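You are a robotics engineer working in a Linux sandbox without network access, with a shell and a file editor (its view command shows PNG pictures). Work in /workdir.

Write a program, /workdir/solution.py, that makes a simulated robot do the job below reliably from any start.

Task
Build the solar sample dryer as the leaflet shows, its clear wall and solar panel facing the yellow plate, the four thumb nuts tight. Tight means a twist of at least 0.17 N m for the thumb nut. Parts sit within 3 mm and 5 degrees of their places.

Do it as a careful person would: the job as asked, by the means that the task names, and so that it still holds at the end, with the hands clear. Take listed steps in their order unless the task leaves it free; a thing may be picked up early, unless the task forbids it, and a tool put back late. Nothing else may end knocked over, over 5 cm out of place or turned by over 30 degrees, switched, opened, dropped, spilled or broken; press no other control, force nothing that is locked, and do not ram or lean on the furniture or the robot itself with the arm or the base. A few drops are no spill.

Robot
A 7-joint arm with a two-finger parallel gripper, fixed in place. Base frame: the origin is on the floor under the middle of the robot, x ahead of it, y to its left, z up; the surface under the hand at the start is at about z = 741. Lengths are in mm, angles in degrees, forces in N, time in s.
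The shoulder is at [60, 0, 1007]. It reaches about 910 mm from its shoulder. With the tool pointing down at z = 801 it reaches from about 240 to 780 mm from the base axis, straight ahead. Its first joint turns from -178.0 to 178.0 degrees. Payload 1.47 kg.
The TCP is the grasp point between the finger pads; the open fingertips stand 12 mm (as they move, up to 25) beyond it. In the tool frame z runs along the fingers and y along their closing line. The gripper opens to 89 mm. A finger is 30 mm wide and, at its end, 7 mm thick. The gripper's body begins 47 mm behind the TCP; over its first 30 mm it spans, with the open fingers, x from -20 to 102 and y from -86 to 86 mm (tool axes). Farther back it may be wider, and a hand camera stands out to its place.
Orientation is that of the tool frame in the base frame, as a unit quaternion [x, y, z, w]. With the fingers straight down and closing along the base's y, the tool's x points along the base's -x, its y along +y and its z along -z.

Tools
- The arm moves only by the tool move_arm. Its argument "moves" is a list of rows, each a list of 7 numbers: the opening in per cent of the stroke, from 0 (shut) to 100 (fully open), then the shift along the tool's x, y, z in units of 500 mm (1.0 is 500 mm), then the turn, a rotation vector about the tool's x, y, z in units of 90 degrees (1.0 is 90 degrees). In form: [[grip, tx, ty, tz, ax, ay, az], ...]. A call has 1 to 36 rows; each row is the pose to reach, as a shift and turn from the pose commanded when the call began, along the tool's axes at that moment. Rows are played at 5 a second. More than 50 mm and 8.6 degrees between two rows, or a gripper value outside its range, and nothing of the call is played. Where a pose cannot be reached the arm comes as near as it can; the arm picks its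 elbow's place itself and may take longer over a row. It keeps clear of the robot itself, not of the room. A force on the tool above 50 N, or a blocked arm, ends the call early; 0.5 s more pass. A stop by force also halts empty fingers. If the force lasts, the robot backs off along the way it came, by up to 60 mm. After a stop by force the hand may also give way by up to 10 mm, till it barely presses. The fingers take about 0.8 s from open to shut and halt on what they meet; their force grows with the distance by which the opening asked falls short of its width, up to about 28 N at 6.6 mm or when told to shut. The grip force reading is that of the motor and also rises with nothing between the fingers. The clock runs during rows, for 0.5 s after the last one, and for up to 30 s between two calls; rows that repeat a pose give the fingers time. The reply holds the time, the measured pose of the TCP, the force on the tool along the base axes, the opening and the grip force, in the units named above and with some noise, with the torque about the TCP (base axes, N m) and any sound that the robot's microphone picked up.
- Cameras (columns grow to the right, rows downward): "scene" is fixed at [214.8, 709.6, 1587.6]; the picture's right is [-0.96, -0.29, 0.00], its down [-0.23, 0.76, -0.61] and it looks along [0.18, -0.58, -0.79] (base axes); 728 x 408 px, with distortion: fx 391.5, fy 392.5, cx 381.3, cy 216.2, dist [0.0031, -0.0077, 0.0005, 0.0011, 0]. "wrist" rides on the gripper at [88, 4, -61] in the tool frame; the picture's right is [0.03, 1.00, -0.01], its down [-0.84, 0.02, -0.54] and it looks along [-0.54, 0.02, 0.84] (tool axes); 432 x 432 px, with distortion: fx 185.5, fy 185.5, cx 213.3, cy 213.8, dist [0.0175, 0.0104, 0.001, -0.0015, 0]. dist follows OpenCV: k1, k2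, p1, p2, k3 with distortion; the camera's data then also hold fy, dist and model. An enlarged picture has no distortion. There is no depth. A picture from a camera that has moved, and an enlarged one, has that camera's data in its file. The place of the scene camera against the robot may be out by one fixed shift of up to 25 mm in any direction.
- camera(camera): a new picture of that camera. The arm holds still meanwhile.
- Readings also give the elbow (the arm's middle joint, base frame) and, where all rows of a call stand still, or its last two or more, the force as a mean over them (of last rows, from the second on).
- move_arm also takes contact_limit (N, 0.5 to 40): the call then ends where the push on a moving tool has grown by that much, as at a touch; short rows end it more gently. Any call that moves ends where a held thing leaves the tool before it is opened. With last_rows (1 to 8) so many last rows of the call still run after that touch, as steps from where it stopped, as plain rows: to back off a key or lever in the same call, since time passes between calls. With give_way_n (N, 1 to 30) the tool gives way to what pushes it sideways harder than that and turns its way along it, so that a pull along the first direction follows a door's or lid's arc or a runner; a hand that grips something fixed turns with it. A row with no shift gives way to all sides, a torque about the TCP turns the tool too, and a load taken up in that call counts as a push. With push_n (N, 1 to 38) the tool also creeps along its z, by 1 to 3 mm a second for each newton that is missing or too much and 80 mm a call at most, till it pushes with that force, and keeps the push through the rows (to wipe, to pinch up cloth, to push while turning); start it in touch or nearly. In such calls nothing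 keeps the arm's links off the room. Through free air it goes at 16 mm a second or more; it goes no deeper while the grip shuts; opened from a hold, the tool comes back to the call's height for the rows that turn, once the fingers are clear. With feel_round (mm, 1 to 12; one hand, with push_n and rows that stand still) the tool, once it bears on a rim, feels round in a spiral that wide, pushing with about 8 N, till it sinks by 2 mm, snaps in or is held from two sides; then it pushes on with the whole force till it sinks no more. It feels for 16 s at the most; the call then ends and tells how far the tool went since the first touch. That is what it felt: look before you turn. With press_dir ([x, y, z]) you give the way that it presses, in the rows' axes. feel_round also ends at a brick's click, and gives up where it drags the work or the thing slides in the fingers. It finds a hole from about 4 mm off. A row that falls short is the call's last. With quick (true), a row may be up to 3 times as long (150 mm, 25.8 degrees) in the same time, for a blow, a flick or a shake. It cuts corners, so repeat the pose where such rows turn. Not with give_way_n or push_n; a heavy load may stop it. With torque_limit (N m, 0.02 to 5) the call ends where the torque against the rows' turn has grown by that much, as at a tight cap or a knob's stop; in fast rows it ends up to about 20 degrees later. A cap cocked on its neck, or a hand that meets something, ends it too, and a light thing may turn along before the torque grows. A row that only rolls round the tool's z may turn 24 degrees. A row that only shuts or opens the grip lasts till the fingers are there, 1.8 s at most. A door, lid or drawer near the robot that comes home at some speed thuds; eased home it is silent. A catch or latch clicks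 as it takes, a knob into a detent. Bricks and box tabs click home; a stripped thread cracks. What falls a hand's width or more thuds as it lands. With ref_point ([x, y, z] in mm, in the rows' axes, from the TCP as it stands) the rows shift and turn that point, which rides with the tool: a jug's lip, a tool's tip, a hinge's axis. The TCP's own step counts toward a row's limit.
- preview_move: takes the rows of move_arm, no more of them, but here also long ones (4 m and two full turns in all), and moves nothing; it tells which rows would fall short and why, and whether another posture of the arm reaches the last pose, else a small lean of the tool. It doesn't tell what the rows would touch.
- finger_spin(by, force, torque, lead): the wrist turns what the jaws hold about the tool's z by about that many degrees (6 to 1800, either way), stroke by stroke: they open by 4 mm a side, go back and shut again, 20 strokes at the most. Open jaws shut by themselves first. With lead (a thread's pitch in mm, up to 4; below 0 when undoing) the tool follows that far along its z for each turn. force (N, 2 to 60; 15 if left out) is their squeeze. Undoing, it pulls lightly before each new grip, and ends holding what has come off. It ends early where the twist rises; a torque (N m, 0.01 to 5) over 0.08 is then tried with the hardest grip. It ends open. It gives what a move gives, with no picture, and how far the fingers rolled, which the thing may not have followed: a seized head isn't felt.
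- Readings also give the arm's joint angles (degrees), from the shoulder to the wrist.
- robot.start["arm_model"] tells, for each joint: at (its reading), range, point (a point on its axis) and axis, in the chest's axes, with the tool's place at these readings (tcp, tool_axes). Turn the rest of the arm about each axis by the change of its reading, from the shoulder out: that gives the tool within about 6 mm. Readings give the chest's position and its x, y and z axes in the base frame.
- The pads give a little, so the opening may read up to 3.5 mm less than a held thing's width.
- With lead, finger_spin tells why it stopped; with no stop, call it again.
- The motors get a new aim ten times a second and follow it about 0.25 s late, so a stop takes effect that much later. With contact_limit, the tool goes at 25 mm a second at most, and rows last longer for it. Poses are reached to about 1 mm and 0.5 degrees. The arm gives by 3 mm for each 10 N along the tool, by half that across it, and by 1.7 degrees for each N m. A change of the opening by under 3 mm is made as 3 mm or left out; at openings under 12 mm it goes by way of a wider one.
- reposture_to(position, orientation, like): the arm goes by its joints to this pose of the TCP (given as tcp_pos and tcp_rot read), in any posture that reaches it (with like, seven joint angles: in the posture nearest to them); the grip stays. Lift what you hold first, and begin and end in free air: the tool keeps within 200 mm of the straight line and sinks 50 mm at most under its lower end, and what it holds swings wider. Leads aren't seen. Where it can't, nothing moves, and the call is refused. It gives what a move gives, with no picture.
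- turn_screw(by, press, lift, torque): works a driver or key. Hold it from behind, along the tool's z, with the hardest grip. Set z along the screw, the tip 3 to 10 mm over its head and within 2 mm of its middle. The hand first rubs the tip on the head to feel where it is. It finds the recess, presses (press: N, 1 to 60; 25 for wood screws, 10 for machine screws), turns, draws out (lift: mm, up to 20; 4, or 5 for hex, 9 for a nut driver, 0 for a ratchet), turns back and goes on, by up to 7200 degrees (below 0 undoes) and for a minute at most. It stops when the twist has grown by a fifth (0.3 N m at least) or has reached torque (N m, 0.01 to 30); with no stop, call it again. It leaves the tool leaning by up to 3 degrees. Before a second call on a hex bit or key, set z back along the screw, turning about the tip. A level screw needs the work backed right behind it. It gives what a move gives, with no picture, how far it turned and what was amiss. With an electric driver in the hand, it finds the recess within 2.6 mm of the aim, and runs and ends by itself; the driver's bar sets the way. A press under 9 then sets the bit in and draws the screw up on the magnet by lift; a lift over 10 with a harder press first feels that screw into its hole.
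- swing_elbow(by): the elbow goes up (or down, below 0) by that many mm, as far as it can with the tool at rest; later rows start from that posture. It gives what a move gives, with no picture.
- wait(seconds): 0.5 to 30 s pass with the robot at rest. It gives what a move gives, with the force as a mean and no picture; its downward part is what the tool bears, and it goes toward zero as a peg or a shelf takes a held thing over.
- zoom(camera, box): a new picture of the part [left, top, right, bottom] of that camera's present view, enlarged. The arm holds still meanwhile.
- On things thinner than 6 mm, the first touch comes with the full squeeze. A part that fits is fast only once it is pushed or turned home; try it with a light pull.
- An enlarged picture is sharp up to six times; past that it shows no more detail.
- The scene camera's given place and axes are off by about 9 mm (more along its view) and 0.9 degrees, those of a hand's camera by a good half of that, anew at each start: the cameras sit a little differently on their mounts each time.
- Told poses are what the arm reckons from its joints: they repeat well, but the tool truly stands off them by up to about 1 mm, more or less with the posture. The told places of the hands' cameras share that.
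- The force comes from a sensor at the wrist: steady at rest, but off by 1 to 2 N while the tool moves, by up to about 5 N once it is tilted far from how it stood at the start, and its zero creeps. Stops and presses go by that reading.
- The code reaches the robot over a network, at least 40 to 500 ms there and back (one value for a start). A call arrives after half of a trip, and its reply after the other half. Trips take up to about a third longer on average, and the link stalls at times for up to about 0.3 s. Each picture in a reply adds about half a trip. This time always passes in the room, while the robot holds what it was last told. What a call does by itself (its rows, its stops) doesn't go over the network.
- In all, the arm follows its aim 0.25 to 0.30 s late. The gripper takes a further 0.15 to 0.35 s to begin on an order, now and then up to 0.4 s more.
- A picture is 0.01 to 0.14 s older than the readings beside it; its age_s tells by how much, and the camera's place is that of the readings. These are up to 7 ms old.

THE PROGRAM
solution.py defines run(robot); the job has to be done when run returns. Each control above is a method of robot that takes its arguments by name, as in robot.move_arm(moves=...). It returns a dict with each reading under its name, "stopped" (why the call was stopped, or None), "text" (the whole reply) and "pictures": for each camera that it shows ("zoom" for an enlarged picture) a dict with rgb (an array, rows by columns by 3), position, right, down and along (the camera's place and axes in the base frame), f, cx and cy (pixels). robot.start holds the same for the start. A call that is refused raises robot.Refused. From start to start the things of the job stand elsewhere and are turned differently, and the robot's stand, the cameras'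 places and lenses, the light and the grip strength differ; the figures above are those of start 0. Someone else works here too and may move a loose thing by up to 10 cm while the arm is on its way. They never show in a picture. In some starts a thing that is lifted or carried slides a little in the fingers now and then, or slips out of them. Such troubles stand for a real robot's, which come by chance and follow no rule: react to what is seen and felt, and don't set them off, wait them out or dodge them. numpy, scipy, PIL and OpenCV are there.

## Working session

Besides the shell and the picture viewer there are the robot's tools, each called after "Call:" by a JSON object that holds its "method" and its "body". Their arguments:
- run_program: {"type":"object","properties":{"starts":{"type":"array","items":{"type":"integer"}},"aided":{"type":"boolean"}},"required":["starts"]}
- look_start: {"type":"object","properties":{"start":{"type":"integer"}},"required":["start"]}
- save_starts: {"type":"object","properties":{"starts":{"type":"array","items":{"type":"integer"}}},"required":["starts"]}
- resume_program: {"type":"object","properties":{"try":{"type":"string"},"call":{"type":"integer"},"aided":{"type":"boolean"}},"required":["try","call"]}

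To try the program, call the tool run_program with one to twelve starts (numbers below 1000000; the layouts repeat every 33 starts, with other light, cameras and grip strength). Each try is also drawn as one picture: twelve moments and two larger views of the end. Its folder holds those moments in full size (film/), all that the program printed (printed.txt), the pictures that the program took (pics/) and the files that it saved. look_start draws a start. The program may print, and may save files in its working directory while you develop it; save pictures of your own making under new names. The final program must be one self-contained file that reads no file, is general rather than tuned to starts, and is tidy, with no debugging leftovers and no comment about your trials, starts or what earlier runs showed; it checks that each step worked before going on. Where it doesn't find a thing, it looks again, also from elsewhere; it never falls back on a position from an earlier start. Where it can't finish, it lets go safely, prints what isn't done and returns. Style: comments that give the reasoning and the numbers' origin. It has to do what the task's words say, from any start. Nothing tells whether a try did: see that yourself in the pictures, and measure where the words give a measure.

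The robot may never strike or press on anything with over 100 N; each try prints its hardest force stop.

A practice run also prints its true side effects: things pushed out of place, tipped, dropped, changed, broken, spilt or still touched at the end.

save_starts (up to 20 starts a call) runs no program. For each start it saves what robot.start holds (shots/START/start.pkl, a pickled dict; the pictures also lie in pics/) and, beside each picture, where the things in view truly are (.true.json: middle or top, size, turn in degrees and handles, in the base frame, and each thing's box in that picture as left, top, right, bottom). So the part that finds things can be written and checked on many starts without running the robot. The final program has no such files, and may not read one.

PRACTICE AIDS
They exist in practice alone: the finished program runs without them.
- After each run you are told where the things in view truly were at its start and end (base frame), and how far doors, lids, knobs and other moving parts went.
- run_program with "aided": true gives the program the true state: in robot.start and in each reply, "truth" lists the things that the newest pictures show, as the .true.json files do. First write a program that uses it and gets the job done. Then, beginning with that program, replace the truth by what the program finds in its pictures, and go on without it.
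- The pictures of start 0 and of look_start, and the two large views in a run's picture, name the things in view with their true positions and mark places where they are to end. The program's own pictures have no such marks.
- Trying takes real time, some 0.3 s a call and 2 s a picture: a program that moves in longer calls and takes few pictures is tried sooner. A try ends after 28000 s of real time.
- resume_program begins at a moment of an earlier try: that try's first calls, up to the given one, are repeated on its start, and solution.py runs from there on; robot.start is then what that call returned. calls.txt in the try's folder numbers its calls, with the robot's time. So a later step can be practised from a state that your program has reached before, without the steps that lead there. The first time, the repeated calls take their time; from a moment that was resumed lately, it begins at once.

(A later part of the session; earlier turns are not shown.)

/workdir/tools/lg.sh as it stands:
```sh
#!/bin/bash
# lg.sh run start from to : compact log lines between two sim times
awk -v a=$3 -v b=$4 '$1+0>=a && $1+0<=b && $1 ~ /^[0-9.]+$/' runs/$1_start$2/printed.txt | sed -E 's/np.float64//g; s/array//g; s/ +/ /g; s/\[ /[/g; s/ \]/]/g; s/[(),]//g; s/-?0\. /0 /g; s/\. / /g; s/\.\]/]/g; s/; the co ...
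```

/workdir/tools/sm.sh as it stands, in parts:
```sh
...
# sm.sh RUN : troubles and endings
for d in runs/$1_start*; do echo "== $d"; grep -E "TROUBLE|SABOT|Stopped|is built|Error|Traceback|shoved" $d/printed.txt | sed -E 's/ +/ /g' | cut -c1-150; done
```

Call:
{"method": "run_program", "body": {"starts": [133,142,147,54,57,143,140,61,134,146,58,64], "aided": true}}

```text
start 133: the program ran to its end; ended at 2250 s after 1060 calls; force stops 0; side effects: none; picture: runs/036_start133/film.png
truly, at the start (base frame, mm): dryer base middle [493.0, 299.0, 802.0], turned -45.0 degrees; grooved post middle [380.0, 151.0, 786.0], turned 140.0 degrees; grooved post middle [463.0, 106.0, 786.0], turned -150.0 degrees; grooved post middle [619.0, 199.0, 786.0], turned 27.0 degrees; grooved post middle [420.0, 77.0, 786.0], turned -44.0 degrees; louvred wall middle [354.0, 460.0, 787.0], turned -47.0 degrees; louvred wall middle [379.0, 483.0, 787.0], turned -47.0 degrees; clear wall middle [403.0, 506.0, 787.0], turned -47.0 degrees; black wall middle [428.0, 530.0, 787.0], turned -47.0 degrees; drying screen middle [247.0, 341.0, 759.0], turned -35.0 degrees; drying screen middle [122.0, 504.0, 759.0], turned -136.0 degrees; dryer roof middle [592.0, 1.0, 754.0], turned 138.0 degrees; dryer fan middle [773.0, 186.0, 755.0], turned 40.0 degrees; square mast middle [772.0, -67.0, 782.0], turned -47.0 degrees; solar panel middle [780.0, 72.0, 763.0], turned -92.0 degrees; thumb nut middle [351.0, 380.0, 748.0], turned -112.0 degrees
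truly, at the end (base frame, mm): dryer base middle [492.0, 299.0, 802.0], turned -46.0 degrees; grooved post middle [480.0, 399.0, 802.0], turned 134.0 degrees; grooved post middle [392.0, 313.0, 802.0], turned -138.0 degrees; grooved post middle [592.0, 284.0, 802.0], turned 45.0 degrees; grooved post middle [505.0, 199.0, 802.0], turned -45.0 degrees; louvred wall middle [557.0, 250.0, 816.0], turned 40.0 degrees; louvred wall middle [461.0, 327.0, 764.0], turned -154.0 degrees; clear wall middle [405.0, 509.0, 787.0], turned -47.0 degrees; black wall middle [536.0, 342.0, 804.0], turned 134.0 degrees; drying screen middle [247.0, 341.0, 759.0], turned -35.0 degrees; drying screen middle [122.0, 504.0, 759.0], turned -136.0 degrees; dryer roof middle [593.0, 1.0, 754.0], turned 138.0 degrees; square mast middle [772.0, -67.0, 782.0], turned -47.0 degrees; solar panel middle [780.0, 72.0, 763.0], turned -92.0 degrees; thumb nut middle [351.0, 380.0, 748.0], turned -112.0 degrees; thumb nut middle [383.0, 222.0, 748.0], turned -12.0 degrees

start 142: the program ran to its end; ended at 1691 s after 802 calls; force stops 0; side effects: none; picture: runs/036_start142/film.png
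truly, at the start (base frame, mm): dryer base middle [528.0, -204.0, 791.0], turned 173.0 degrees; grooved post middle [354.0, -190.0, 775.0], turned -61.0 degrees; grooved post middle [575.0, -344.0, 775.0], turned 84.0 degrees; grooved post middle [678.0, -376.0, 775.0], turned -86.0 degrees; grooved post middle [308.0, -297.0, 775.0], turned 99.0 degrees; louvred wall middle [510.0, 92.0, 776.0], turned -90.0 degrees; louvred wall middle [543.0, 92.0, 776.0], turned -90.0 degrees; clear wall middle [610.0, 92.0, 776.0], turned -90.0 degrees; black wall middle [576.0, 92.0, 776.0], turned -90.0 degrees; drying screen middle [331.0, 69.0, 749.0], turned 98.0 degrees; drying screen middle [383.0, 324.0, 749.0], turned 23.0 degrees; dryer roof middle [406.0, -404.0, 743.0], turned 68.0 degrees; dryer fan middle [573.0, -496.0, 744.0], turned 117.0 degrees; square mast middle [453.0, -578.0, 772.0], turned -90.0 degrees; solar panel middle [390.0, -640.0, 752.0], turned 9.0 degrees; thumb nut middle [320.0, -153.0, 738.0], turned 90.0 degrees
truly, at the end (base frame, mm): dryer base middle [528.0, -204.0, 791.0], turned 173.0 degrees; grooved post middle [442.0, -254.0, 791.0], turned -7.0 degrees; grooved post middle [599.0, -274.0, 791.0], turned 171.0 degrees; grooved post middle [614.0, -154.0, 791.0], turned -95.0 degrees; grooved post middle [457.0, -134.0, 791.0], turned 173.0 degrees; louvred wall middle [514.0, 92.0, 788.0], turned 180.0 degrees; louvred wall middle [629.0, -93.0, 733.0], turned 163.0 degrees; clear wall middle [610.0, 92.0, 776.0], turned -90.0 degrees; black wall middle [521.0, -264.0, 793.0], turned 173.0 degrees; drying screen middle [331.0, 69.0, 749.0], turned 98.0 degrees; drying screen middle [383.0, 324.0, 749.0], turned 23.0 degrees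; dryer roof middle [406.0, -404.0, 743.0], turned 68.0 degrees; dryer fan middle [573.0, -496.0, 744.0], turned 117.0 degrees; square mast middle [453.0, -578.0, 772.0], turned -90.0 degrees; solar panel middle [390.0, -640.0, 752.0], turned 9.0 degrees; thumb nut middle [320.0, -153.0, 738.0], turned 90.0 degrees

start 147: the program ran to its end; ended at 817 s after 442 calls; force stops 0; side effects: none; picture: runs/036_start147/film.png
truly, at the start (base frame, mm): dryer base middle [564.0, 227.0, 806.0], turned -66.0 degrees; grooved post middle [871.0, 101.0, 789.0], turned -165.0 degrees; grooved post middle [476.0, -40.0, 789.0], turned 124.0 degrees; grooved post middle [755.0, 177.0, 789.0], turned 81.0 degrees; grooved post middle [625.0, -216.0, 789.0], turned -28.0 degrees; louvred wall middle [414.0, 430.0, 790.0], turned -54.0 degrees; louvred wall middle [443.0, 450.0, 790.0], turned -54.0 degrees; clear wall middle [471.0, 470.0, 790.0], turned -54.0 degrees; black wall middle [499.0, 491.0, 790.0], turned -54.0 degrees; drying screen middle [324.0, 310.0, 762.0], turned -24.0 degrees; drying screen middle [272.0, 630.0, 762.0], turned 135.0 degrees; dryer roof middle [629.0, -66.0, 756.0], turned -35.0 degrees; dryer fan middle [799.0, 70.0, 757.0], turned 57.0 degrees; square mast middle [759.0, -147.0, 785.0], turned -54.0 degrees; solar panel middle [895.0, -172.0, 765.0], turned 12.0 degrees; thumb nut middle [427.0, 87.0, 750.0], turned 40.0 degrees
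truly, at the end (base frame, mm): dryer base middle [564.0, 227.0, 806.0], turned -66.0 degrees; grooved post middle [589.0, 328.0, 806.0], turned -66.0 degrees; grooved post middle [474.0, 278.0, 806.0], turned -66.0 degrees; grooved post middle [655.0, 177.0, 806.0], turned 113.0 degrees; grooved post middle [540.0, 127.0, 806.0], turned 23.0 degrees; louvred wall middle [597.0, 152.0, 807.0], turned 24.0 degrees; louvred wall middle [532.0, 303.0, 807.0], turned -156.0 degrees; clear wall middle [507.0, 203.0, 807.0], turned 114.0 degrees; black wall middle [622.0, 253.0, 807.0], turned 114.0 degrees; drying screen middle [565.0, 227.0, 783.0], turned -66.0 degrees; drying screen middle [565.0, 227.0, 820.0], turned 113.0 degrees; dryer roof middle [629.0, -66.0, 756.0], turned -35.0 degrees; dryer fan middle [799.0, 70.0, 757.0], turned 57.0 degrees; square mast middle [759.0, -147.0, 785.0], turned -54.0 degrees; solar panel middle [895.0, -172.0, 765.0], turned 12.0 degrees; thumb nut middle [427.0, 87.0, 750.0], turned 40.0 degrees

start 54: the program ran to its end; ended at 636 s after 363 calls; force stops 0; side effects: none; picture: runs/036_start54/film.png
truly, at the start (base frame, mm): dryer base middle [482.0, 180.0, 798.0], turned -160.0 degrees; grooved post middle [679.0, 95.0, 781.0], turned 114.0 degrees; grooved post middle [856.0, 52.0, 781.0], turned -44.0 degrees; grooved post middle [614.0, 302.0, 781.0], turned -89.0 degrees; grooved post middle [619.0, 242.0, 781.0], turned -78.0 degrees; louvred wall middle [456.0, 373.0, 782.0], turned -60.0 degrees; louvred wall middle [486.0, 390.0, 782.0], turned -60.0 degrees; clear wall middle [517.0, 408.0, 782.0], turned -60.0 degrees; black wall middle [547.0, 426.0, 782.0], turned -60.0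 degrees; drying screen middle [327.0, 344.0, 753.0], turned -75.0 degrees; drying screen middle [190.0, 543.0, 753.0], turned -136.0 degrees; dryer roof middle [597.0, -120.0, 747.0], turned 130.0 degrees; dryer fan middle [638.0, -325.0, 748.0], turned -103.0 degrees; square mast middle [746.0, -234.0, 777.0], turned -60.0 degrees; solar panel middle [770.0, -95.0, 757.0], turned -63.0 degrees; thumb nut middle [248.0, 282.0, 742.0], turned -168.0 degrees
truly, at the end (base frame, mm): dryer base middle [482.0, 180.0, 798.0], turned -160.0 degrees; grooved post middle [582.0, 150.0, 798.0], turned 112.0 degrees; grooved post middle [383.0, 211.0, 798.0], turned 111.0 degrees; grooved post middle [538.0, 268.0, 798.0], turned -69.0 degrees; grooved post middle [426.0, 93.0, 798.0], turned -70.0 degrees; louvred wall middle [560.0, 209.0, 799.0], turned -70.0 degrees; louvred wall middle [404.0, 152.0, 799.0], turned -70.0 degrees; clear wall middle [461.0, 240.0, 799.0], turned 20.0 degrees; black wall middle [504.0, 121.0, 799.0], turned -160.0 degrees; drying screen middle [482.0, 181.0, 775.0], turned 20.0 degrees; drying screen middle [482.0, 180.0, 812.0], turned -160.0 degrees; dryer roof middle [597.0, -120.0, 747.0], turned 130.0 degrees; dryer fan middle [638.0, -325.0, 748.0], turned -103.0 degrees; square mast middle [746.0, -234.0, 777.0], turned -60.0 degrees; solar panel middle [770.0, -95.0, 757.0], turned -63.0 degrees; thumb nut middle [248.0, 282.0, 742.0], turned -168.0 degrees

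start 57: the program ran to its end; ended at 738 s after 372 calls; force stops 0; side effects: none; picture: runs/036_start57/film.png
truly, at the start (base frame, mm): dryer base middle [497.0, 359.0, 794.0], turned -69.0 degrees; grooved post middle [662.0, 382.0, 778.0], turned -160.0 degrees; grooved post middle [406.0, 264.0, 778.0], turned -49.0 degrees; grooved post middle [530.0, 205.0, 778.0], turned -101.0 degrees; grooved post middle [754.0, 182.0, 778.0], turned 170.0 degrees; louvred wall middle [358.0, 551.0, 778.0], turned -49.0 degrees; louvred wall middle [383.0, 573.0, 778.0], turned -49.0 degrees; clear wall middle [409.0, 596.0, 778.0], turned -49.0 degrees; black wall middle [435.0, 619.0, 778.0], turned -49.0 degrees; drying screen middle [230.0, 503.0, 750.0], turned 42.0 degrees; drying screen middle [190.0, 694.0, 750.0], turned 8.0 degrees; dryer roof middle [645.0, 97.0, 745.0], turned -56.0 degrees; dryer fan middle [763.0, -63.0, 746.0], turned 22.0 degrees; square mast middle [759.0, 11.0, 774.0], turned -49.0 degrees; solar panel middle [871.0, 168.0, 754.0], turned -163.0 degrees; thumb nut middle [614.0, 427.0, 739.0], turned 12.0 degrees
truly, at the end (base frame, mm): dryer base middle [497.0, 360.0, 794.0], turned -69.0 degrees; grooved post middle [585.0, 307.0, 794.0], turned -159.0 degrees; grooved post middle [526.0, 458.0, 794.0], turned -69.0 degrees; grooved post middle [410.0, 413.0, 794.0], turned -69.0 degrees; grooved post middle [468.0, 261.0, 794.0], turned -159.0 degrees; louvred wall middle [468.0, 436.0, 795.0], turned -159.0 degrees; louvred wall middle [527.0, 284.0, 795.0], turned -159.0 degrees; clear wall middle [439.0, 337.0, 795.0], turned 111.0 degrees; black wall middle [556.0, 382.0, 795.0], turned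 -69.0 degrees; drying screen middle [498.0, 360.0, 772.0], turned -69.0 degrees; drying screen middle [497.0, 360.0, 808.0], turned 111.0 degrees; dryer roof middle [645.0, 97.0, 745.0], turned -56.0 degrees; solar panel middle [871.0, 168.0, 754.0], turned -163.0 degrees; thumb nut middle [630.0, 212.0, 742.0], turned 27.0 degrees; thumb nut middle [298.0, 336.0, 739.0], turned 24.0 degrees; thumb nut middle [464.0, 96.0, 739.0], turned -152.0 degrees

start 143: the program ran to its end; ended at 3422 s after 1290 calls; force stops 0; side effects: none; picture: runs/036_start143/film.png
truly, at the start (base frame, mm): dryer base middle [398.0, 334.0, 798.0], turned -41.0 degrees; grooved post middle [640.0, 383.0, 781.0], turned -150.0 degrees; grooved post middle [501.0, 439.0, 781.0], turned 30.0 degrees; grooved post middle [689.0, 212.0, 781.0], turned -103.0 degrees; grooved post middle [495.0, 206.0, 781.0], turned -64.0 degrees; louvred wall middle [218.0, 523.0, 782.0], turned -38.0 degrees; louvred wall middle [241.0, 552.0, 782.0], turned -38.0 degrees; clear wall middle [263.0, 580.0, 782.0], turned -38.0 degrees; black wall middle [285.0, 608.0, 782.0], turned -38.0 degrees; drying screen middle [117.0, 454.0, 753.0], turned -71.0 degrees; drying screen middle [-3.0, 613.0, 753.0], turned -121.0 degrees; dryer roof middle [563.0, 111.0, 747.0], turned -137.0 degrees; dryer fan middle [571.0, 296.0, 748.0], turned 5.0 degrees; square mast middle [710.0, 65.0, 777.0], turned -38.0 degrees; solar panel middle [857.0, 124.0, 756.0], turned 54.0 degrees; thumb nut middle [320.0, 213.0, 741.0], turned -128.0 degrees
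truly, at the end (base frame, mm): dryer base middle [400.0, 334.0, 798.0], turned -42.0 degrees; grooved post middle [294.0, 343.0, 798.0], turned -130.0 degrees; grooved post middle [507.0, 325.0, 798.0], turned 48.0 degrees; grooved post middle [420.0, 229.0, 798.0], turned -42.0 degrees; grooved post middle [381.0, 439.0, 798.0], turned -43.0 degrees; louvred wall middle [292.0, 453.0, 753.0], turned 56.0 degrees; louvred wall middle [464.0, 278.0, 800.0], turned -132.0 degrees; clear wall middle [445.0, 382.0, 800.0], turned 138.0 degrees; black wall middle [283.0, 422.0, 752.0], turned -132.0 degrees; drying screen middle [401.0, 335.0, 775.0], turned -42.0 degrees; drying screen middle [401.0, 334.0, 812.0], turned 138.0 degrees; dryer roof middle [563.0, 111.0, 747.0], turned -137.0 degrees; dryer fan middle [571.0, 296.0, 748.0], turned 5.0 degrees; square mast middle [710.0, 65.0, 777.0], turned -38.0 degrees; solar panel middle [857.0, 124.0, 756.0], turned 54.0 degrees; thumb nut middle [320.0, 213.0, 741.0], turned -128.0 degrees

start 140: the program ran to its end; ended at 1053 s after 501 calls; force stops 0; side effects: none; picture: runs/036_start140/film.png
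truly, at the start (base frame, mm): dryer base middle [505.0, 309.0, 808.0], turned -42.0 degrees; grooved post middle [648.0, 341.0, 791.0], turned -28.0 degrees; grooved post middle [432.0, 145.0, 791.0], turned -11.0 degrees; grooved post middle [632.0, 174.0, 791.0], turned -81.0 degrees; grooved post middle [749.0, 24.0, 791.0], turned 170.0 degrees; louvred wall middle [384.0, 520.0, 792.0], turned -57.0 degrees; louvred wall middle [414.0, 540.0, 792.0], turned -57.0 degrees; clear wall middle [444.0, 559.0, 792.0], turned -57.0 degrees; black wall middle [475.0, 578.0, 792.0], turned -57.0 degrees; drying screen middle [295.0, 412.0, 763.0], turned -67.0 degrees; drying screen middle [285.0, 689.0, 763.0], turned -105.0 degrees; dryer roof middle [563.0, 15.0, 757.0], turned -48.0 degrees; dryer fan middle [713.0, 155.0, 758.0], turned -158.0 degrees; square mast middle [699.0, -74.0, 787.0], turned -57.0 degrees; solar panel middle [831.0, -43.0, 763.0], turned -64.0 degrees; thumb nut middle [316.0, 217.0, 751.0], turned -178.0 degrees
truly, at the end (base frame, mm): dryer base middle [505.0, 309.0, 808.0], turned -42.0 degrees; grooved post middle [611.0, 301.0, 808.0], turned -42.0 degrees; grooved post middle [485.0, 414.0, 808.0], turned 49.0 degrees; grooved post middle [399.0, 317.0, 808.0], turned -42.0 degrees; grooved post middle [525.0, 204.0, 808.0], turned -131.0 degrees; louvred wall middle [442.0, 365.0, 810.0], turned 48.0 degrees; louvred wall middle [568.0, 252.0, 810.0], turned 48.0 degrees; clear wall middle [462.0, 260.0, 810.0], turned 138.0 degrees; black wall middle [547.0, 358.0, 810.0], turned 138.0 degrees; drying screen middle [505.0, 310.0, 785.0], turned -42.0 degrees; drying screen middle [505.0, 309.0, 823.0], turned 138.0 degrees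; dryer roof middle [563.0, 15.0, 757.0], turned -48.0 degrees; dryer fan middle [713.0, 155.0, 758.0], turned -158.0 degrees; square mast middle [699.0, -74.0, 787.0], turned -57.0 degrees; solar panel middle [831.0, -43.0, 763.0], turned -64.0 degrees; thumb nut middle [316.0, 217.0, 751.0], turned -178.0 degrees

start 61: the program ran to its end; ended at 1809 s after 934 calls; force stops 2, the hardest at 56 N; side effects: none; picture: runs/036_start61/film.png
truly, at the start (base frame, mm): dryer base middle [399.0, 370.0, 810.0], turned -40.0 degrees; grooved post middle [374.0, 200.0, 793.0], turned 40.0 degrees; grooved post middle [774.0, 265.0, 793.0], turned -36.0 degrees; grooved post middle [577.0, 341.0, 793.0], turned 107.0 degrees; grooved post middle [316.0, 287.0, 793.0], turned 71.0 degrees; louvred wall middle [240.0, 588.0, 794.0], turned -49.0 degrees; louvred wall middle [266.0, 611.0, 794.0], turned -49.0 degrees; clear wall middle [318.0, 658.0, 794.0], turned -49.0 degrees; black wall middle [292.0, 634.0, 794.0], turned -49.0 degrees; drying screen middle [142.0, 472.0, 765.0], turned 73.0 degrees; drying screen middle [-8.0, 655.0, 765.0], turned -136.0 degrees; dryer roof middle [514.0, 134.0, 760.0], turned -52.0 degrees; dryer fan middle [545.0, 419.0, 760.0], turned 87.0 degrees; square mast middle [640.0, 48.0, 789.0], turned -49.0 degrees; solar panel middle [707.0, 228.0, 769.0], turned 118.0 degrees; thumb nut middle [203.0, 342.0, 754.0], turned -104.0 degrees
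truly, at the end (base frame, mm): dryer base middle [398.0, 373.0, 810.0], turned -40.0 degrees; grooved post middle [294.0, 377.0, 810.0], turned -127.0 degrees; grooved post middle [421.0, 271.0, 810.0], turned -40.0 degrees; grooved post middle [502.0, 369.0, 810.0], turned 140.0 degrees; grooved post middle [375.0, 474.0, 810.0], turned 48.0 degrees; louvred wall middle [462.0, 321.0, 811.0], turned 51.0 degrees; louvred wall middle [334.0, 427.0, 811.0], turned -130.0 degrees; clear wall middle [294.0, 641.0, 825.0], turned 41.0 degrees; black wall middle [438.0, 422.0, 811.0], turned 141.0 degrees; drying screen middle [398.0, 374.0, 787.0], turned 140.0 degrees; drying screen middle [397.0, 374.0, 824.0], turned 140.0 degrees; dryer roof middle [514.0, 134.0, 760.0], turned -52.0 degrees; dryer fan middle [545.0, 419.0, 760.0], turned 87.0 degrees; square mast middle [640.0, 48.0, 789.0], turned -49.0 degrees; thumb nut middle [203.0, 342.0, 754.0], turned -104.0 degrees; thumb nut middle [250.0, 500.0, 754.0], turned 8.0 degrees

start 134: the program ran to its end; ended at 1199 s after 525 calls; force stops 0; side effects: none; picture: runs/036_start134/film.png
truly, at the start (base frame, mm): dryer base middle [548.0, 258.0, 814.0], turned 173.0 degrees; grooved post middle [483.0, 122.0, 797.0], turned 79.0 degrees; grooved post middle [300.0, -210.0, 797.0], turned 96.0 degrees; grooved post middle [381.0, 188.0, 797.0], turned -109.0 degrees; grooved post middle [390.0, 126.0, 797.0], turned 17.0 degrees; louvred wall middle [491.0, 470.0, 797.0], turned -94.0 degrees; louvred wall middle [527.0, 467.0, 797.0], turned -94.0 degrees; clear wall middle [563.0, 465.0, 797.0], turned -94.0 degrees; black wall middle [599.0, 463.0, 797.0], turned -94.0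 degrees; drying screen middle [346.0, 452.0, 768.0], turned -82.0 degrees; drying screen middle [413.0, 718.0, 768.0], turned 135.0 degrees; dryer roof middle [360.0, -44.0, 762.0], turned 15.0 degrees; dryer fan middle [718.0, -111.0, 763.0], turned 104.0 degrees; square mast middle [390.0, -195.0, 793.0], turned -94.0 degrees; solar panel middle [472.0, -244.0, 772.0], turned -174.0 degrees; thumb nut middle [266.0, 418.0, 756.0], turned -6.0 degrees
truly, at the end (base frame, mm): dryer base middle [548.0, 258.0, 814.0], turned 173.0 degrees; grooved post middle [624.0, 183.0, 814.0], turned 82.0 degrees; grooved post middle [472.0, 334.0, 814.0], turned -97.0 degrees; grooved post middle [455.0, 204.0, 814.0], turned 171.0 degrees; grooved post middle [641.0, 311.0, 814.0], turned -7.0 degrees; louvred wall middle [633.0, 247.0, 815.0], turned -97.0 degrees; louvred wall middle [533.0, 490.0, 808.0], turned -95.0 degrees; clear wall middle [539.0, 193.0, 815.0], turned 173.0 degrees; black wall middle [656.0, 416.0, 755.0], turned 86.0 degrees; drying screen middle [346.0, 452.0, 768.0], turned -82.0 degrees; drying screen middle [413.0, 718.0, 768.0], turned 135.0 degrees; dryer roof middle [360.0, -44.0, 762.0], turned 15.0 degrees; dryer fan middle [718.0, -111.0, 763.0], turned 104.0 degrees; square mast middle [390.0, -195.0, 793.0], turned -94.0 degrees; solar panel middle [472.0, -244.0, 772.0], turned -174.0 degrees; thumb nut middle [266.0, 418.0, 756.0], turned -6.0 degrees

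start 146: the program ran to its end; ended at 1323 s after 707 calls; force stops 0; side effects: none; picture: runs/036_start146/film.png
truly, at the start (base frame, mm): dryer base middle [449.0, 230.0, 793.0], turned -65.0 degrees; grooved post middle [606.0, 160.0, 777.0], turned 125.0 degrees; grooved post middle [685.0, 239.0, 777.0], turned 18.0 degrees; grooved post middle [586.0, 113.0, 777.0], turned -46.0 degrees; grooved post middle [373.0, 78.0, 777.0], turned -162.0 degrees; louvred wall middle [451.0, 458.0, 778.0], turned -75.0 degrees; louvred wall middle [484.0, 466.0, 778.0], turned -75.0 degrees; clear wall middle [548.0, 484.0, 778.0], turned 105.0 degrees; black wall middle [516.0, 475.0, 778.0], turned 105.0 degrees; drying screen middle [337.0, 414.0, 751.0], turned 159.0 degrees; drying screen middle [299.0, 637.0, 751.0], turned 142.0 degrees; dryer roof middle [483.0, -62.0, 745.0], turned -90.0 degrees; dryer fan middle [751.0, -7.0, 746.0], turned -54.0 degrees; square mast middle [570.0, -204.0, 773.0], turned -75.0 degrees; solar panel middle [712.0, -184.0, 754.0], turned -35.0 degrees; thumb nut middle [444.0, 592.0, 739.0], turned 117.0 degrees
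truly, at the end (base frame, mm): dryer base middle [449.0, 230.0, 793.0], turned -64.0 degrees; grooved post middle [537.0, 184.0, 793.0], turned 116.0 degrees; grooved post middle [469.0, 327.0, 793.0], turned 25.0 degrees; grooved post middle [429.0, 132.0, 793.0], turned -64.0 degrees; grooved post middle [360.0, 275.0, 793.0], turned -155.0 degrees; louvred wall middle [505.0, 501.0, 786.0], turned -74.0 degrees; louvred wall middle [414.0, 301.0, 794.0], turned -154.0 degrees; clear wall middle [551.0, 485.0, 777.0], turned 105.0 degrees; black wall middle [503.0, 257.0, 794.0], turned -65.0 degrees; drying screen middle [339.0, 444.0, 751.0], turned 163.0 degrees; drying screen middle [299.0, 637.0, 751.0], turned 142.0 degrees; dryer roof middle [483.0, -62.0, 745.0], turned -90.0 degrees; dryer fan middle [751.0, -7.0, 746.0], turned -54.0 degrees; solar panel middle [712.0, -184.0, 754.0], turned -35.0 degrees; thumb nut middle [444.0, 592.0, 739.0], turned 117.0 degrees; thumb nut middle [340.0, 116.0, 739.0], turned 168.0 degrees

start 58: the program ran to its end; ended at 682 s after 336 calls; force stops 0; side effects: none; picture: runs/036_start58/film.png
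truly, at the start (base frame, mm): dryer base middle [394.0, 362.0, 803.0], turned -30.0 degrees; grooved post middle [264.0, 411.0, 787.0], turned 43.0 degrees; grooved post middle [683.0, 366.0, 787.0], turned -165.0 degrees; grooved post middle [761.0, 320.0, 787.0], turned -172.0 degrees; grooved post middle [590.0, 315.0, 787.0], turned 83.0 degrees; louvred wall middle [214.0, 531.0, 787.0], turned -37.0 degrees; louvred wall middle [235.0, 558.0, 787.0], turned -37.0 degrees; clear wall middle [276.0, 612.0, 787.0], turned 143.0 degrees; black wall middle [255.0, 585.0, 787.0], turned 143.0 degrees; drying screen middle [162.0, 376.0, 760.0], turned -38.0 degrees; drying screen middle [73.0, 699.0, 760.0], turned -135.0 degrees; dryer roof middle [533.0, 172.0, 754.0], turned -42.0 degrees; dryer fan middle [854.0, 215.0, 755.0], turned 152.0 degrees; square mast middle [715.0, 82.0, 783.0], turned -37.0 degrees; solar panel middle [636.0, 74.0, 763.0], turned -133.0 degrees; thumb nut middle [353.0, 239.0, 749.0], turned 32.0 degrees
truly, at the end (base frame, mm): dryer base middle [394.0, 362.0, 803.0], turned -30.0 degrees; grooved post middle [355.0, 455.0, 803.0], turned 61.0 degrees; grooved post middle [293.0, 348.0, 803.0], turned -120.0 degrees; grooved post middle [433.0, 268.0, 803.0], turned -119.0 degrees; grooved post middle [494.0, 375.0, 803.0], turned 152.0 degrees; louvred wall middle [324.0, 401.0, 804.0], turned -120.0 degrees; louvred wall middle [464.0, 320.0, 804.0], turned -120.0 degrees; clear wall middle [364.0, 308.0, 804.0], turned 150.0 degrees; black wall middle [425.0, 414.0, 804.0], turned -30.0 degrees; drying screen middle [394.0, 361.0, 781.0], turned -30.0 degrees; drying screen middle [395.0, 361.0, 817.0], turned 150.0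 degrees; dryer roof middle [533.0, 172.0, 754.0], turned -42.0 degrees; dryer fan middle [854.0, 215.0, 755.0], turned 152.0 degrees; square mast middle [715.0, 82.0, 783.0], turned -37.0 degrees; solar panel middle [636.0, 74.0, 763.0], turned -133.0 degrees; thumb nut middle [353.0, 239.0, 749.0], turned 32.0 degrees

start 64: the program ran to its end; ended at 916 s after 440 calls; force stops 0; side effects: none; picture: runs/036_start64/film.png
truly, at the start (base frame, mm): dryer base middle [526.0, 408.0, 806.0], turned -56.0 degrees; grooved post middle [668.0, 157.0, 789.0], turned -180.0 degrees; grooved post middle [584.0, -116.0, 789.0], turned 122.0 degrees; grooved post middle [657.0, 212.0, 789.0], turned -60.0 degrees; grooved post middle [795.0, 91.0, 789.0], turned 19.0 degrees; louvred wall middle [338.0, 534.0, 790.0], turned -57.0 degrees; louvred wall middle [369.0, 553.0, 790.0], turned -57.0 degrees; clear wall middle [399.0, 573.0, 790.0], turned -57.0 degrees; black wall middle [429.0, 592.0, 790.0], turned -57.0 degrees; drying screen middle [305.0, 368.0, 761.0], turned 1.0 degrees; drying screen middle [150.0, 539.0, 761.0], turned -56.0 degrees; dryer roof middle [487.0, 12.0, 755.0], turned 118.0 degrees; dryer fan middle [670.0, 287.0, 756.0], turned -28.0 degrees; square mast middle [665.0, -35.0, 785.0], turned -68.0 degrees; solar panel middle [794.0, -33.0, 764.0], turned 172.0 degrees; thumb nut middle [368.0, 248.0, 749.0], turned 140.0 degrees
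truly, at the end (base frame, mm): dryer base middle [526.0, 408.0, 806.0], turned -56.0 degrees; grooved post middle [532.0, 515.0, 806.0], turned -147.0 degrees; grooved post middle [519.0, 302.0, 806.0], turned 124.0 degrees; grooved post middle [627.0, 374.0, 806.0], turned -56.0 degrees; grooved post middle [425.0, 443.0, 806.0], turned 34.0 degrees; louvred wall middle [572.0, 338.0, 808.0], turned 34.0 degrees; louvred wall middle [478.0, 479.0, 808.0], turned -146.0 degrees; clear wall middle [471.0, 373.0, 808.0], turned 124.0 degrees; black wall middle [580.0, 443.0, 808.0], turned 124.0 degrees; drying screen middle [526.0, 409.0, 783.0], turned -56.0 degrees; drying screen middle [525.0, 409.0, 821.0], turned -56.0 degrees; dryer roof middle [487.0, 12.0, 755.0], turned 118.0 degrees; dryer fan middle [670.0, 287.0, 756.0], turned -28.0 degrees; square mast middle [665.0, -35.0, 785.0], turned -68.0 degrees; solar panel middle [794.0, -33.0, 764.0], turned 172.0 degrees; thumb nut middle [368.0, 248.0, 749.0], turned 140.0 degrees
```

```bash
cd /workdir; for s in 133 142 147 54 57 143 140 61 134 146 58 64; do echo "== $s"; grep -E "SABOT|TROUBLE|Stopped|built" runs/036_start$s/printed.txt | sed -E 's/ +/ /g; s/TROUBLE //; s/Not done.*//; s/louvred wall/lou/; s/ wall//; s/the //g' | cut -c1-70 | tr '\n' ';'; echo; done
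```

```text
== 133
 492.5 SABOTAGE lou 57 69; 495.6 lou slipped out; 690.8 fingers met something; 731.2 fingers did not shut squarely on lou; 817.4 lou can't be got at; 875.3 lou is not where it was seen; 909.5 lou is not where it was seen;1019.6 fingers did not shut squarely on lou;1059.2 SABOTAGE lou 34 62;1062.1 lou slipped out;1199.6 lou can't be got at;1242.3 lou can't be got at;1285.5 lou can't be got at;1615.8 lou is not where it was seen;1906.0 lou can't be got at;2066.0 lou is not where it was seen;2244.9 lou does not sit right;Stopped, as DEV CAP. ;
== 142
 393.7 SABOTAGE black 97 118; 396.7 black slipped out; 478.7 SABOTAGE lou 84 112; 481.7 lou slipped out; 566.2 lou can't be got at; 611.6 lou can't be got at; 655.1 lou can't be got at; 713.5 lou is not where it was seen; 760.6 SABOTAGE lou 62 83; 763.3 lou slipped out; 919.1 lou is not where it was seen; 967.0 fingers did not shut squarely on lou; 988.4 lou can't be got at;1148.3 fingers met something;1167.0 lou can't be got at;1210.0 lou can't be got at;1414.1 lou is not where it was seen;1560.8 lou is not where it was seen;1664.0 lou can't be got at;Stopped, as DEV CAP. ;
== 147
 280.9 post slipped out; 407.9 SABOTAGE black 22 89; 410.6 black slipped out; 529.7 SABOTAGE lou 14 105; 532.4 lou slipped out; 699.5 SABOTAGE clear 76 92; 702.2 clear slipped out;Stopped, as DEV CAP. ;
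== 54
 413.2 SABOTAGE lou 13 84; 415.8 lou slipped out; 568.8 SABOTAGE clear 25 75; 571.3 clear slipped out;Stopped, as DEV CAP. ;
== 57
 535.8 SABOTAGE lou 101 104; 538.8 lou slipped out; 661.9 SABOTAGE clear 2 86; 664.8 clear slipped out;Stopped, as DEV CAP. ;
== 143
 424.3 SABOTAGE black 53 105; 427.6 black slipped out; 558.0 black can't be got at; 604.3 black can't be got at; 650.0 black can't be got at; 859.0 SABOTAGE lou 39 71; 862.4 lou slipped out;1416.1 fingers did not shut squarely on lou;2148.2 lou can't be got at;2194.8 lou can't be got at;2240.6 lou can't be got at;2447.2 lou is not where it was seen;2481.5 lou is not where it was seen;2516.1 lou is not where it was seen;2550.2 lou is not where it was seen;2596.2 SABOTAGE lou 4 61;2599.6 lou slipped out;3236.8 SABOTAGE clear 22 69;3240.2 clear slipped out;3364.4 fingers met something;3417.7 fingers met something;Stopped, as DEV CAP. ;
== 140
 394.2 SABOTAGE black 50 78; 397.3 black slipped out; 541.7 SABOTAGE lou 2 68; 544.8 lou slipped out; 638.2 SABOTAGE lou 72 100; 641.4 lou slipped out;Stopped, as DEV CAP. ;
== 61
 271.4 post slipped out; 370.4 fingers met something; 498.9 SABOTAGE black 75 106; 501.6 black slipped out; 558.0 black slipped out; 803.8 SABOTAGE lou 67 78; 806.5 lou slipped out; 924.8 lou is not where it was seen;1043.0 SABOTAGE lou 88 109;1045.5 lou slipped out;1132.4 fingers met something;1267.7 screen slipped out;1399.7 SABOTAGE clear 29 109;1402.3 clear slipped out;1481.7 fingers met something;1523.1 arm did not get where it was sent;1550.5 arm did not get where it was sent;1587.4 fingers met something;1616.2 arm did not get where it was sent;1650.9 fingers met something;1685.3 arm did not get where it was sent;1724.2 clear is not where it was seen;1773.0 fingers met something;1806.5 arm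 did not get where it was sent;Stopped, as DEV CAP. ;
== 134
 367.8 SABOTAGE black 54 90; 370.5 black slipped out; 475.8 arm did not get where it was sent; 542.7 arm did not get where it was sent; 555.8 black can't be got at; 597.9 black can't be got at; 639.1 black can't be got at; 745.5 SABOTAGE lou 18 82; 748.2 lou slipped out; 826.9 lou can't be got at; 870.1 lou can't be got at; 946.6 lou is not where it was seen; 959.2 lou can't be got at;1000.1 lou can't be got at;1065.3 fingers met something;1095.2 fingers met something;1167.2 lou can't be got at;Stopped, as DEV CAP. ;
== 146
 237.8 post slipped out; 392.3 SABOTAGE black 26 81; 394.7 black slipped out; 474.1 SABOTAGE lou 42 67; 476.7 lou slipped out; 702.1 lou is not where it was seen; 741.4 fingers did not shut squarely on lou; 769.8 lou is not where it was seen; 886.0 SABOTAGE lou 20 101; 889.4 lou slipped out; 959.2 lou can't be got at;1008.1 lou is not where it was seen;1046.5 fingers did not shut squarely on lou;1062.8 lou can't be got at;1080.7 lou can't be got at;1098.5 lou can't be got at;1129.6 lou can't be got at;1253.6 fingers met something;1280.5 arm did not get where it was sent;1319.3 fingers met something;Stopped, as DEV CAP. ;
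== 58
 604.2 SABOTAGE clear 5 109; 607.2 clear slipped out;Stopped, as DEV CAP. ;
== 64
 397.0 SABOTAGE black 54 81; 400.2 black slipped out; 634.6 SABOTAGE lou 16 98; 637.8 lou slipped out; 830.4 SABOTAGE clear 9 75; 833.5 clear slipped out;Stopped, as DEV CAP. ;
```

```bash
cd /workdir && tools/lg.sh 036 134 365 750 150 | grep -vE " (keep|host|hold|down|placed|sits|scene) " | head -60; ls runs/036_start134 | grep -E "^d0(2[0-9]|3[0-9]|4[0-5])" | tr '\n' ' '
```

```text
 367.8 SABOTAGE black wall 54 90
 370.5 TROUBLE the black wall slipped out
 381.7 found black wall [[602 371 774] 90 [0.79 5.09]]
 381.7 wall tones [114.0 64.0]
 381.7 plan black wall [0 229 3.1 [33 596 785 0 0 -19] 21 229 2.2 [13 441 768 0 0 43] 21 177 3.9 [5 525 768 20 -29 35] 35 177 4.2 [41 707 876 -34 35 4
 414.1 look black wall [-0.2 0.8 0.1 0 -0.1 -0] [0.85]
 416.9 look black wall [-0.1 0 0.2 0 0 -0] [0.83 0.91]
 423.0 width 88.3 87.77 [-0.28 0.51 0.96]
 439.4 plan black wall [0 177 3.5 [5 525 769 20 -29 35] 51 177 4.2 [41 707 876 -34 35 45] 51 9 2.1 [38 686 842 37 26 134] 19 9 2.4 [23 507 859 -22 39 
 444.4 look black wall [1.3 0.2 -0.1 -0.2 -0.7 -0.1] [0.99]
 446.6 look black wall [0.1 0.2 -0.2 0 0 -0.1] [0.97 0.99]
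 453.3 width 88.1 87.77 [-0.48 0.2 2.28]
 471.5 plan black wall [0 9 2.1 [38 687 843 37 26 134] 31 9 2.4 [23 507 859 -22 39 30]]
 475.8 stopped stopped in row 9: the held thing left the tool [30.6 76.5] [0.4 0.3 -0.6] 
 475.8 TROUBLE the arm did not get where it was sent
 488.2 forget ['black wall' [606.25 461.34 831.9]]
 488.2 found black wall [[679 510 764] 86 [0.81 5.07]]
 488.2 wall tones [125.0 51.0]
 488.2 plan black wall [0 128 3.1 [39 802 780 -5 27 18] 37 128 4.4 [41 704 835 -35 35 -135] 37 10 2.8 [38 687 842 37 26 -46] 5 10 2.1 [23 507 859 -23 
 508.0 look black wall [0.9 -0.6 0.3 -0.6 0 0.5] [0.94]
 510.2 look black wall [-0.1 0.2 -0.2 0.3 0 -0.5] [0.93 0.96]
 515.9 width 88.1 87.77 [0.64 0.15 2.07]
 537.2 plan black wall [0 12 1.3 [38 688 842 30 19 -47] 31 12 3.8 [23 506 857 -28 48 -150]]
 542.7 stopped stopped in row 14: the held thing left the tool [17 42.6] [0.8 0.4 -0.4] 
 542.7 TROUBLE the arm did not get where it was sent
 555.8 forget ['black wall' [605.96 461.97 829.49]]
 555.8 found black wall [[655 416 754] 94 [0.82 3.45]]
 555.8 wall tones [126.0 61.0]
 555.8 plan black wall [3 235 6.4 [39 800 770 18 22 132] 34 235 2.8 [-10 536 772 28 -5 80] 34 191 4.9 [-11 540 768 -44 9 79] 39 191 4.3 [42 689 873 -3
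 555.8 TROUBLE the black wall can't be got at
 597.9 found black wall [[655 416 755] 95 [0.79 3.71]]
 597.9 wall tones [117.0 62.0]
 597.9 plan black wall [3 235 6.3 [39 799 770 17 22 132] 34 235 2.8 [-10 536 772 28 -5 80] 34 191 4.9 [-11 540 768 -44 9 79] 39 191 4.3 [42 689 873 -3
 597.9 TROUBLE the black wall can't be got at
 639.1 found black wall [[655 416 755] 95 [0.82 3.77]]
 639.1 wall tones [122.0 61.0]
 639.1 plan black wall [3 223 6.3 [39 799 770 23 27 -48] 34 223 3.5 [-22 570 773 -32 13 68] 34 191 4.9 [-11 540 768 -44 9 79] 39 191 4.3 [42 689 873 -
 639.1 TROUBLE the black wall can't be got at
 680.5 found black wall [[718 272 801] 148 [0.44 2.76]]
 680.5 wall tones [111.0 180.0]
 680.5 plan black wall [0 0 1.1 [43 681 837 -5 4 -43] 30 0 0.0 [22 517 857 0 0 29]]
 694.8 look black wall [0.4 0.5 -0.2 -0.3 -0.4 -0.1] [0.72]
 696.6 look black wall [-0.5 -0.6 0.6 -0.2 0.3 0.1] [0.68 0.77]
 702.8 width 3.9 3.89 [2.16 -1.25 -0.22]
 728.3 align [-0.98 0.64 0.32] 0.73
 728.3 STEP louvred wall
 728.3 plan louvred wall [0 0 0.1 [45 660 839 0 0 -41] 33 0 0.1 [23 623 857 0 0 -59]]
 734.5 look louvred wall [-1 -0.4 0.3 -0.1 0.2 0.1] [0.92]
 736.3 look louvred wall [0.2 0.4 -0.4 0.1 -0.1 -0.1] [0.9 0.86]
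 742.2 width 3.9 3.89 [1.32 0.47 -0.41]
 745.5 SABOTAGE louvred wall 18 82
 748.2 TROUBLE the louvred wall slipped out
d020_sits_post.jpg d021_pick_black_wall.jpg d022_round.jpg d023_round.jpg d024_pick_black_wall.jpg d025_over_black_wall.jpg d026_over_black_wall.jpg d027_pick_black_wall.jpg d028_over_black_wall.jpg d029_over_black_wall.jpg d030_round.jpg d031_round.jpg d032_pick_black_wall.jpg d033_over_black_wall.jpg d034_over_black_wall.jpg d035_round.jpg d036_round.jpg d037_round.jpg d038_round.jpg d039_round.jpg d040_round.jpg d041_round.jpg d042_round.jpg d043_pick_black_wall.jpg d044_over_black_wall.jpg d045_over_black_wall.jpg 
```

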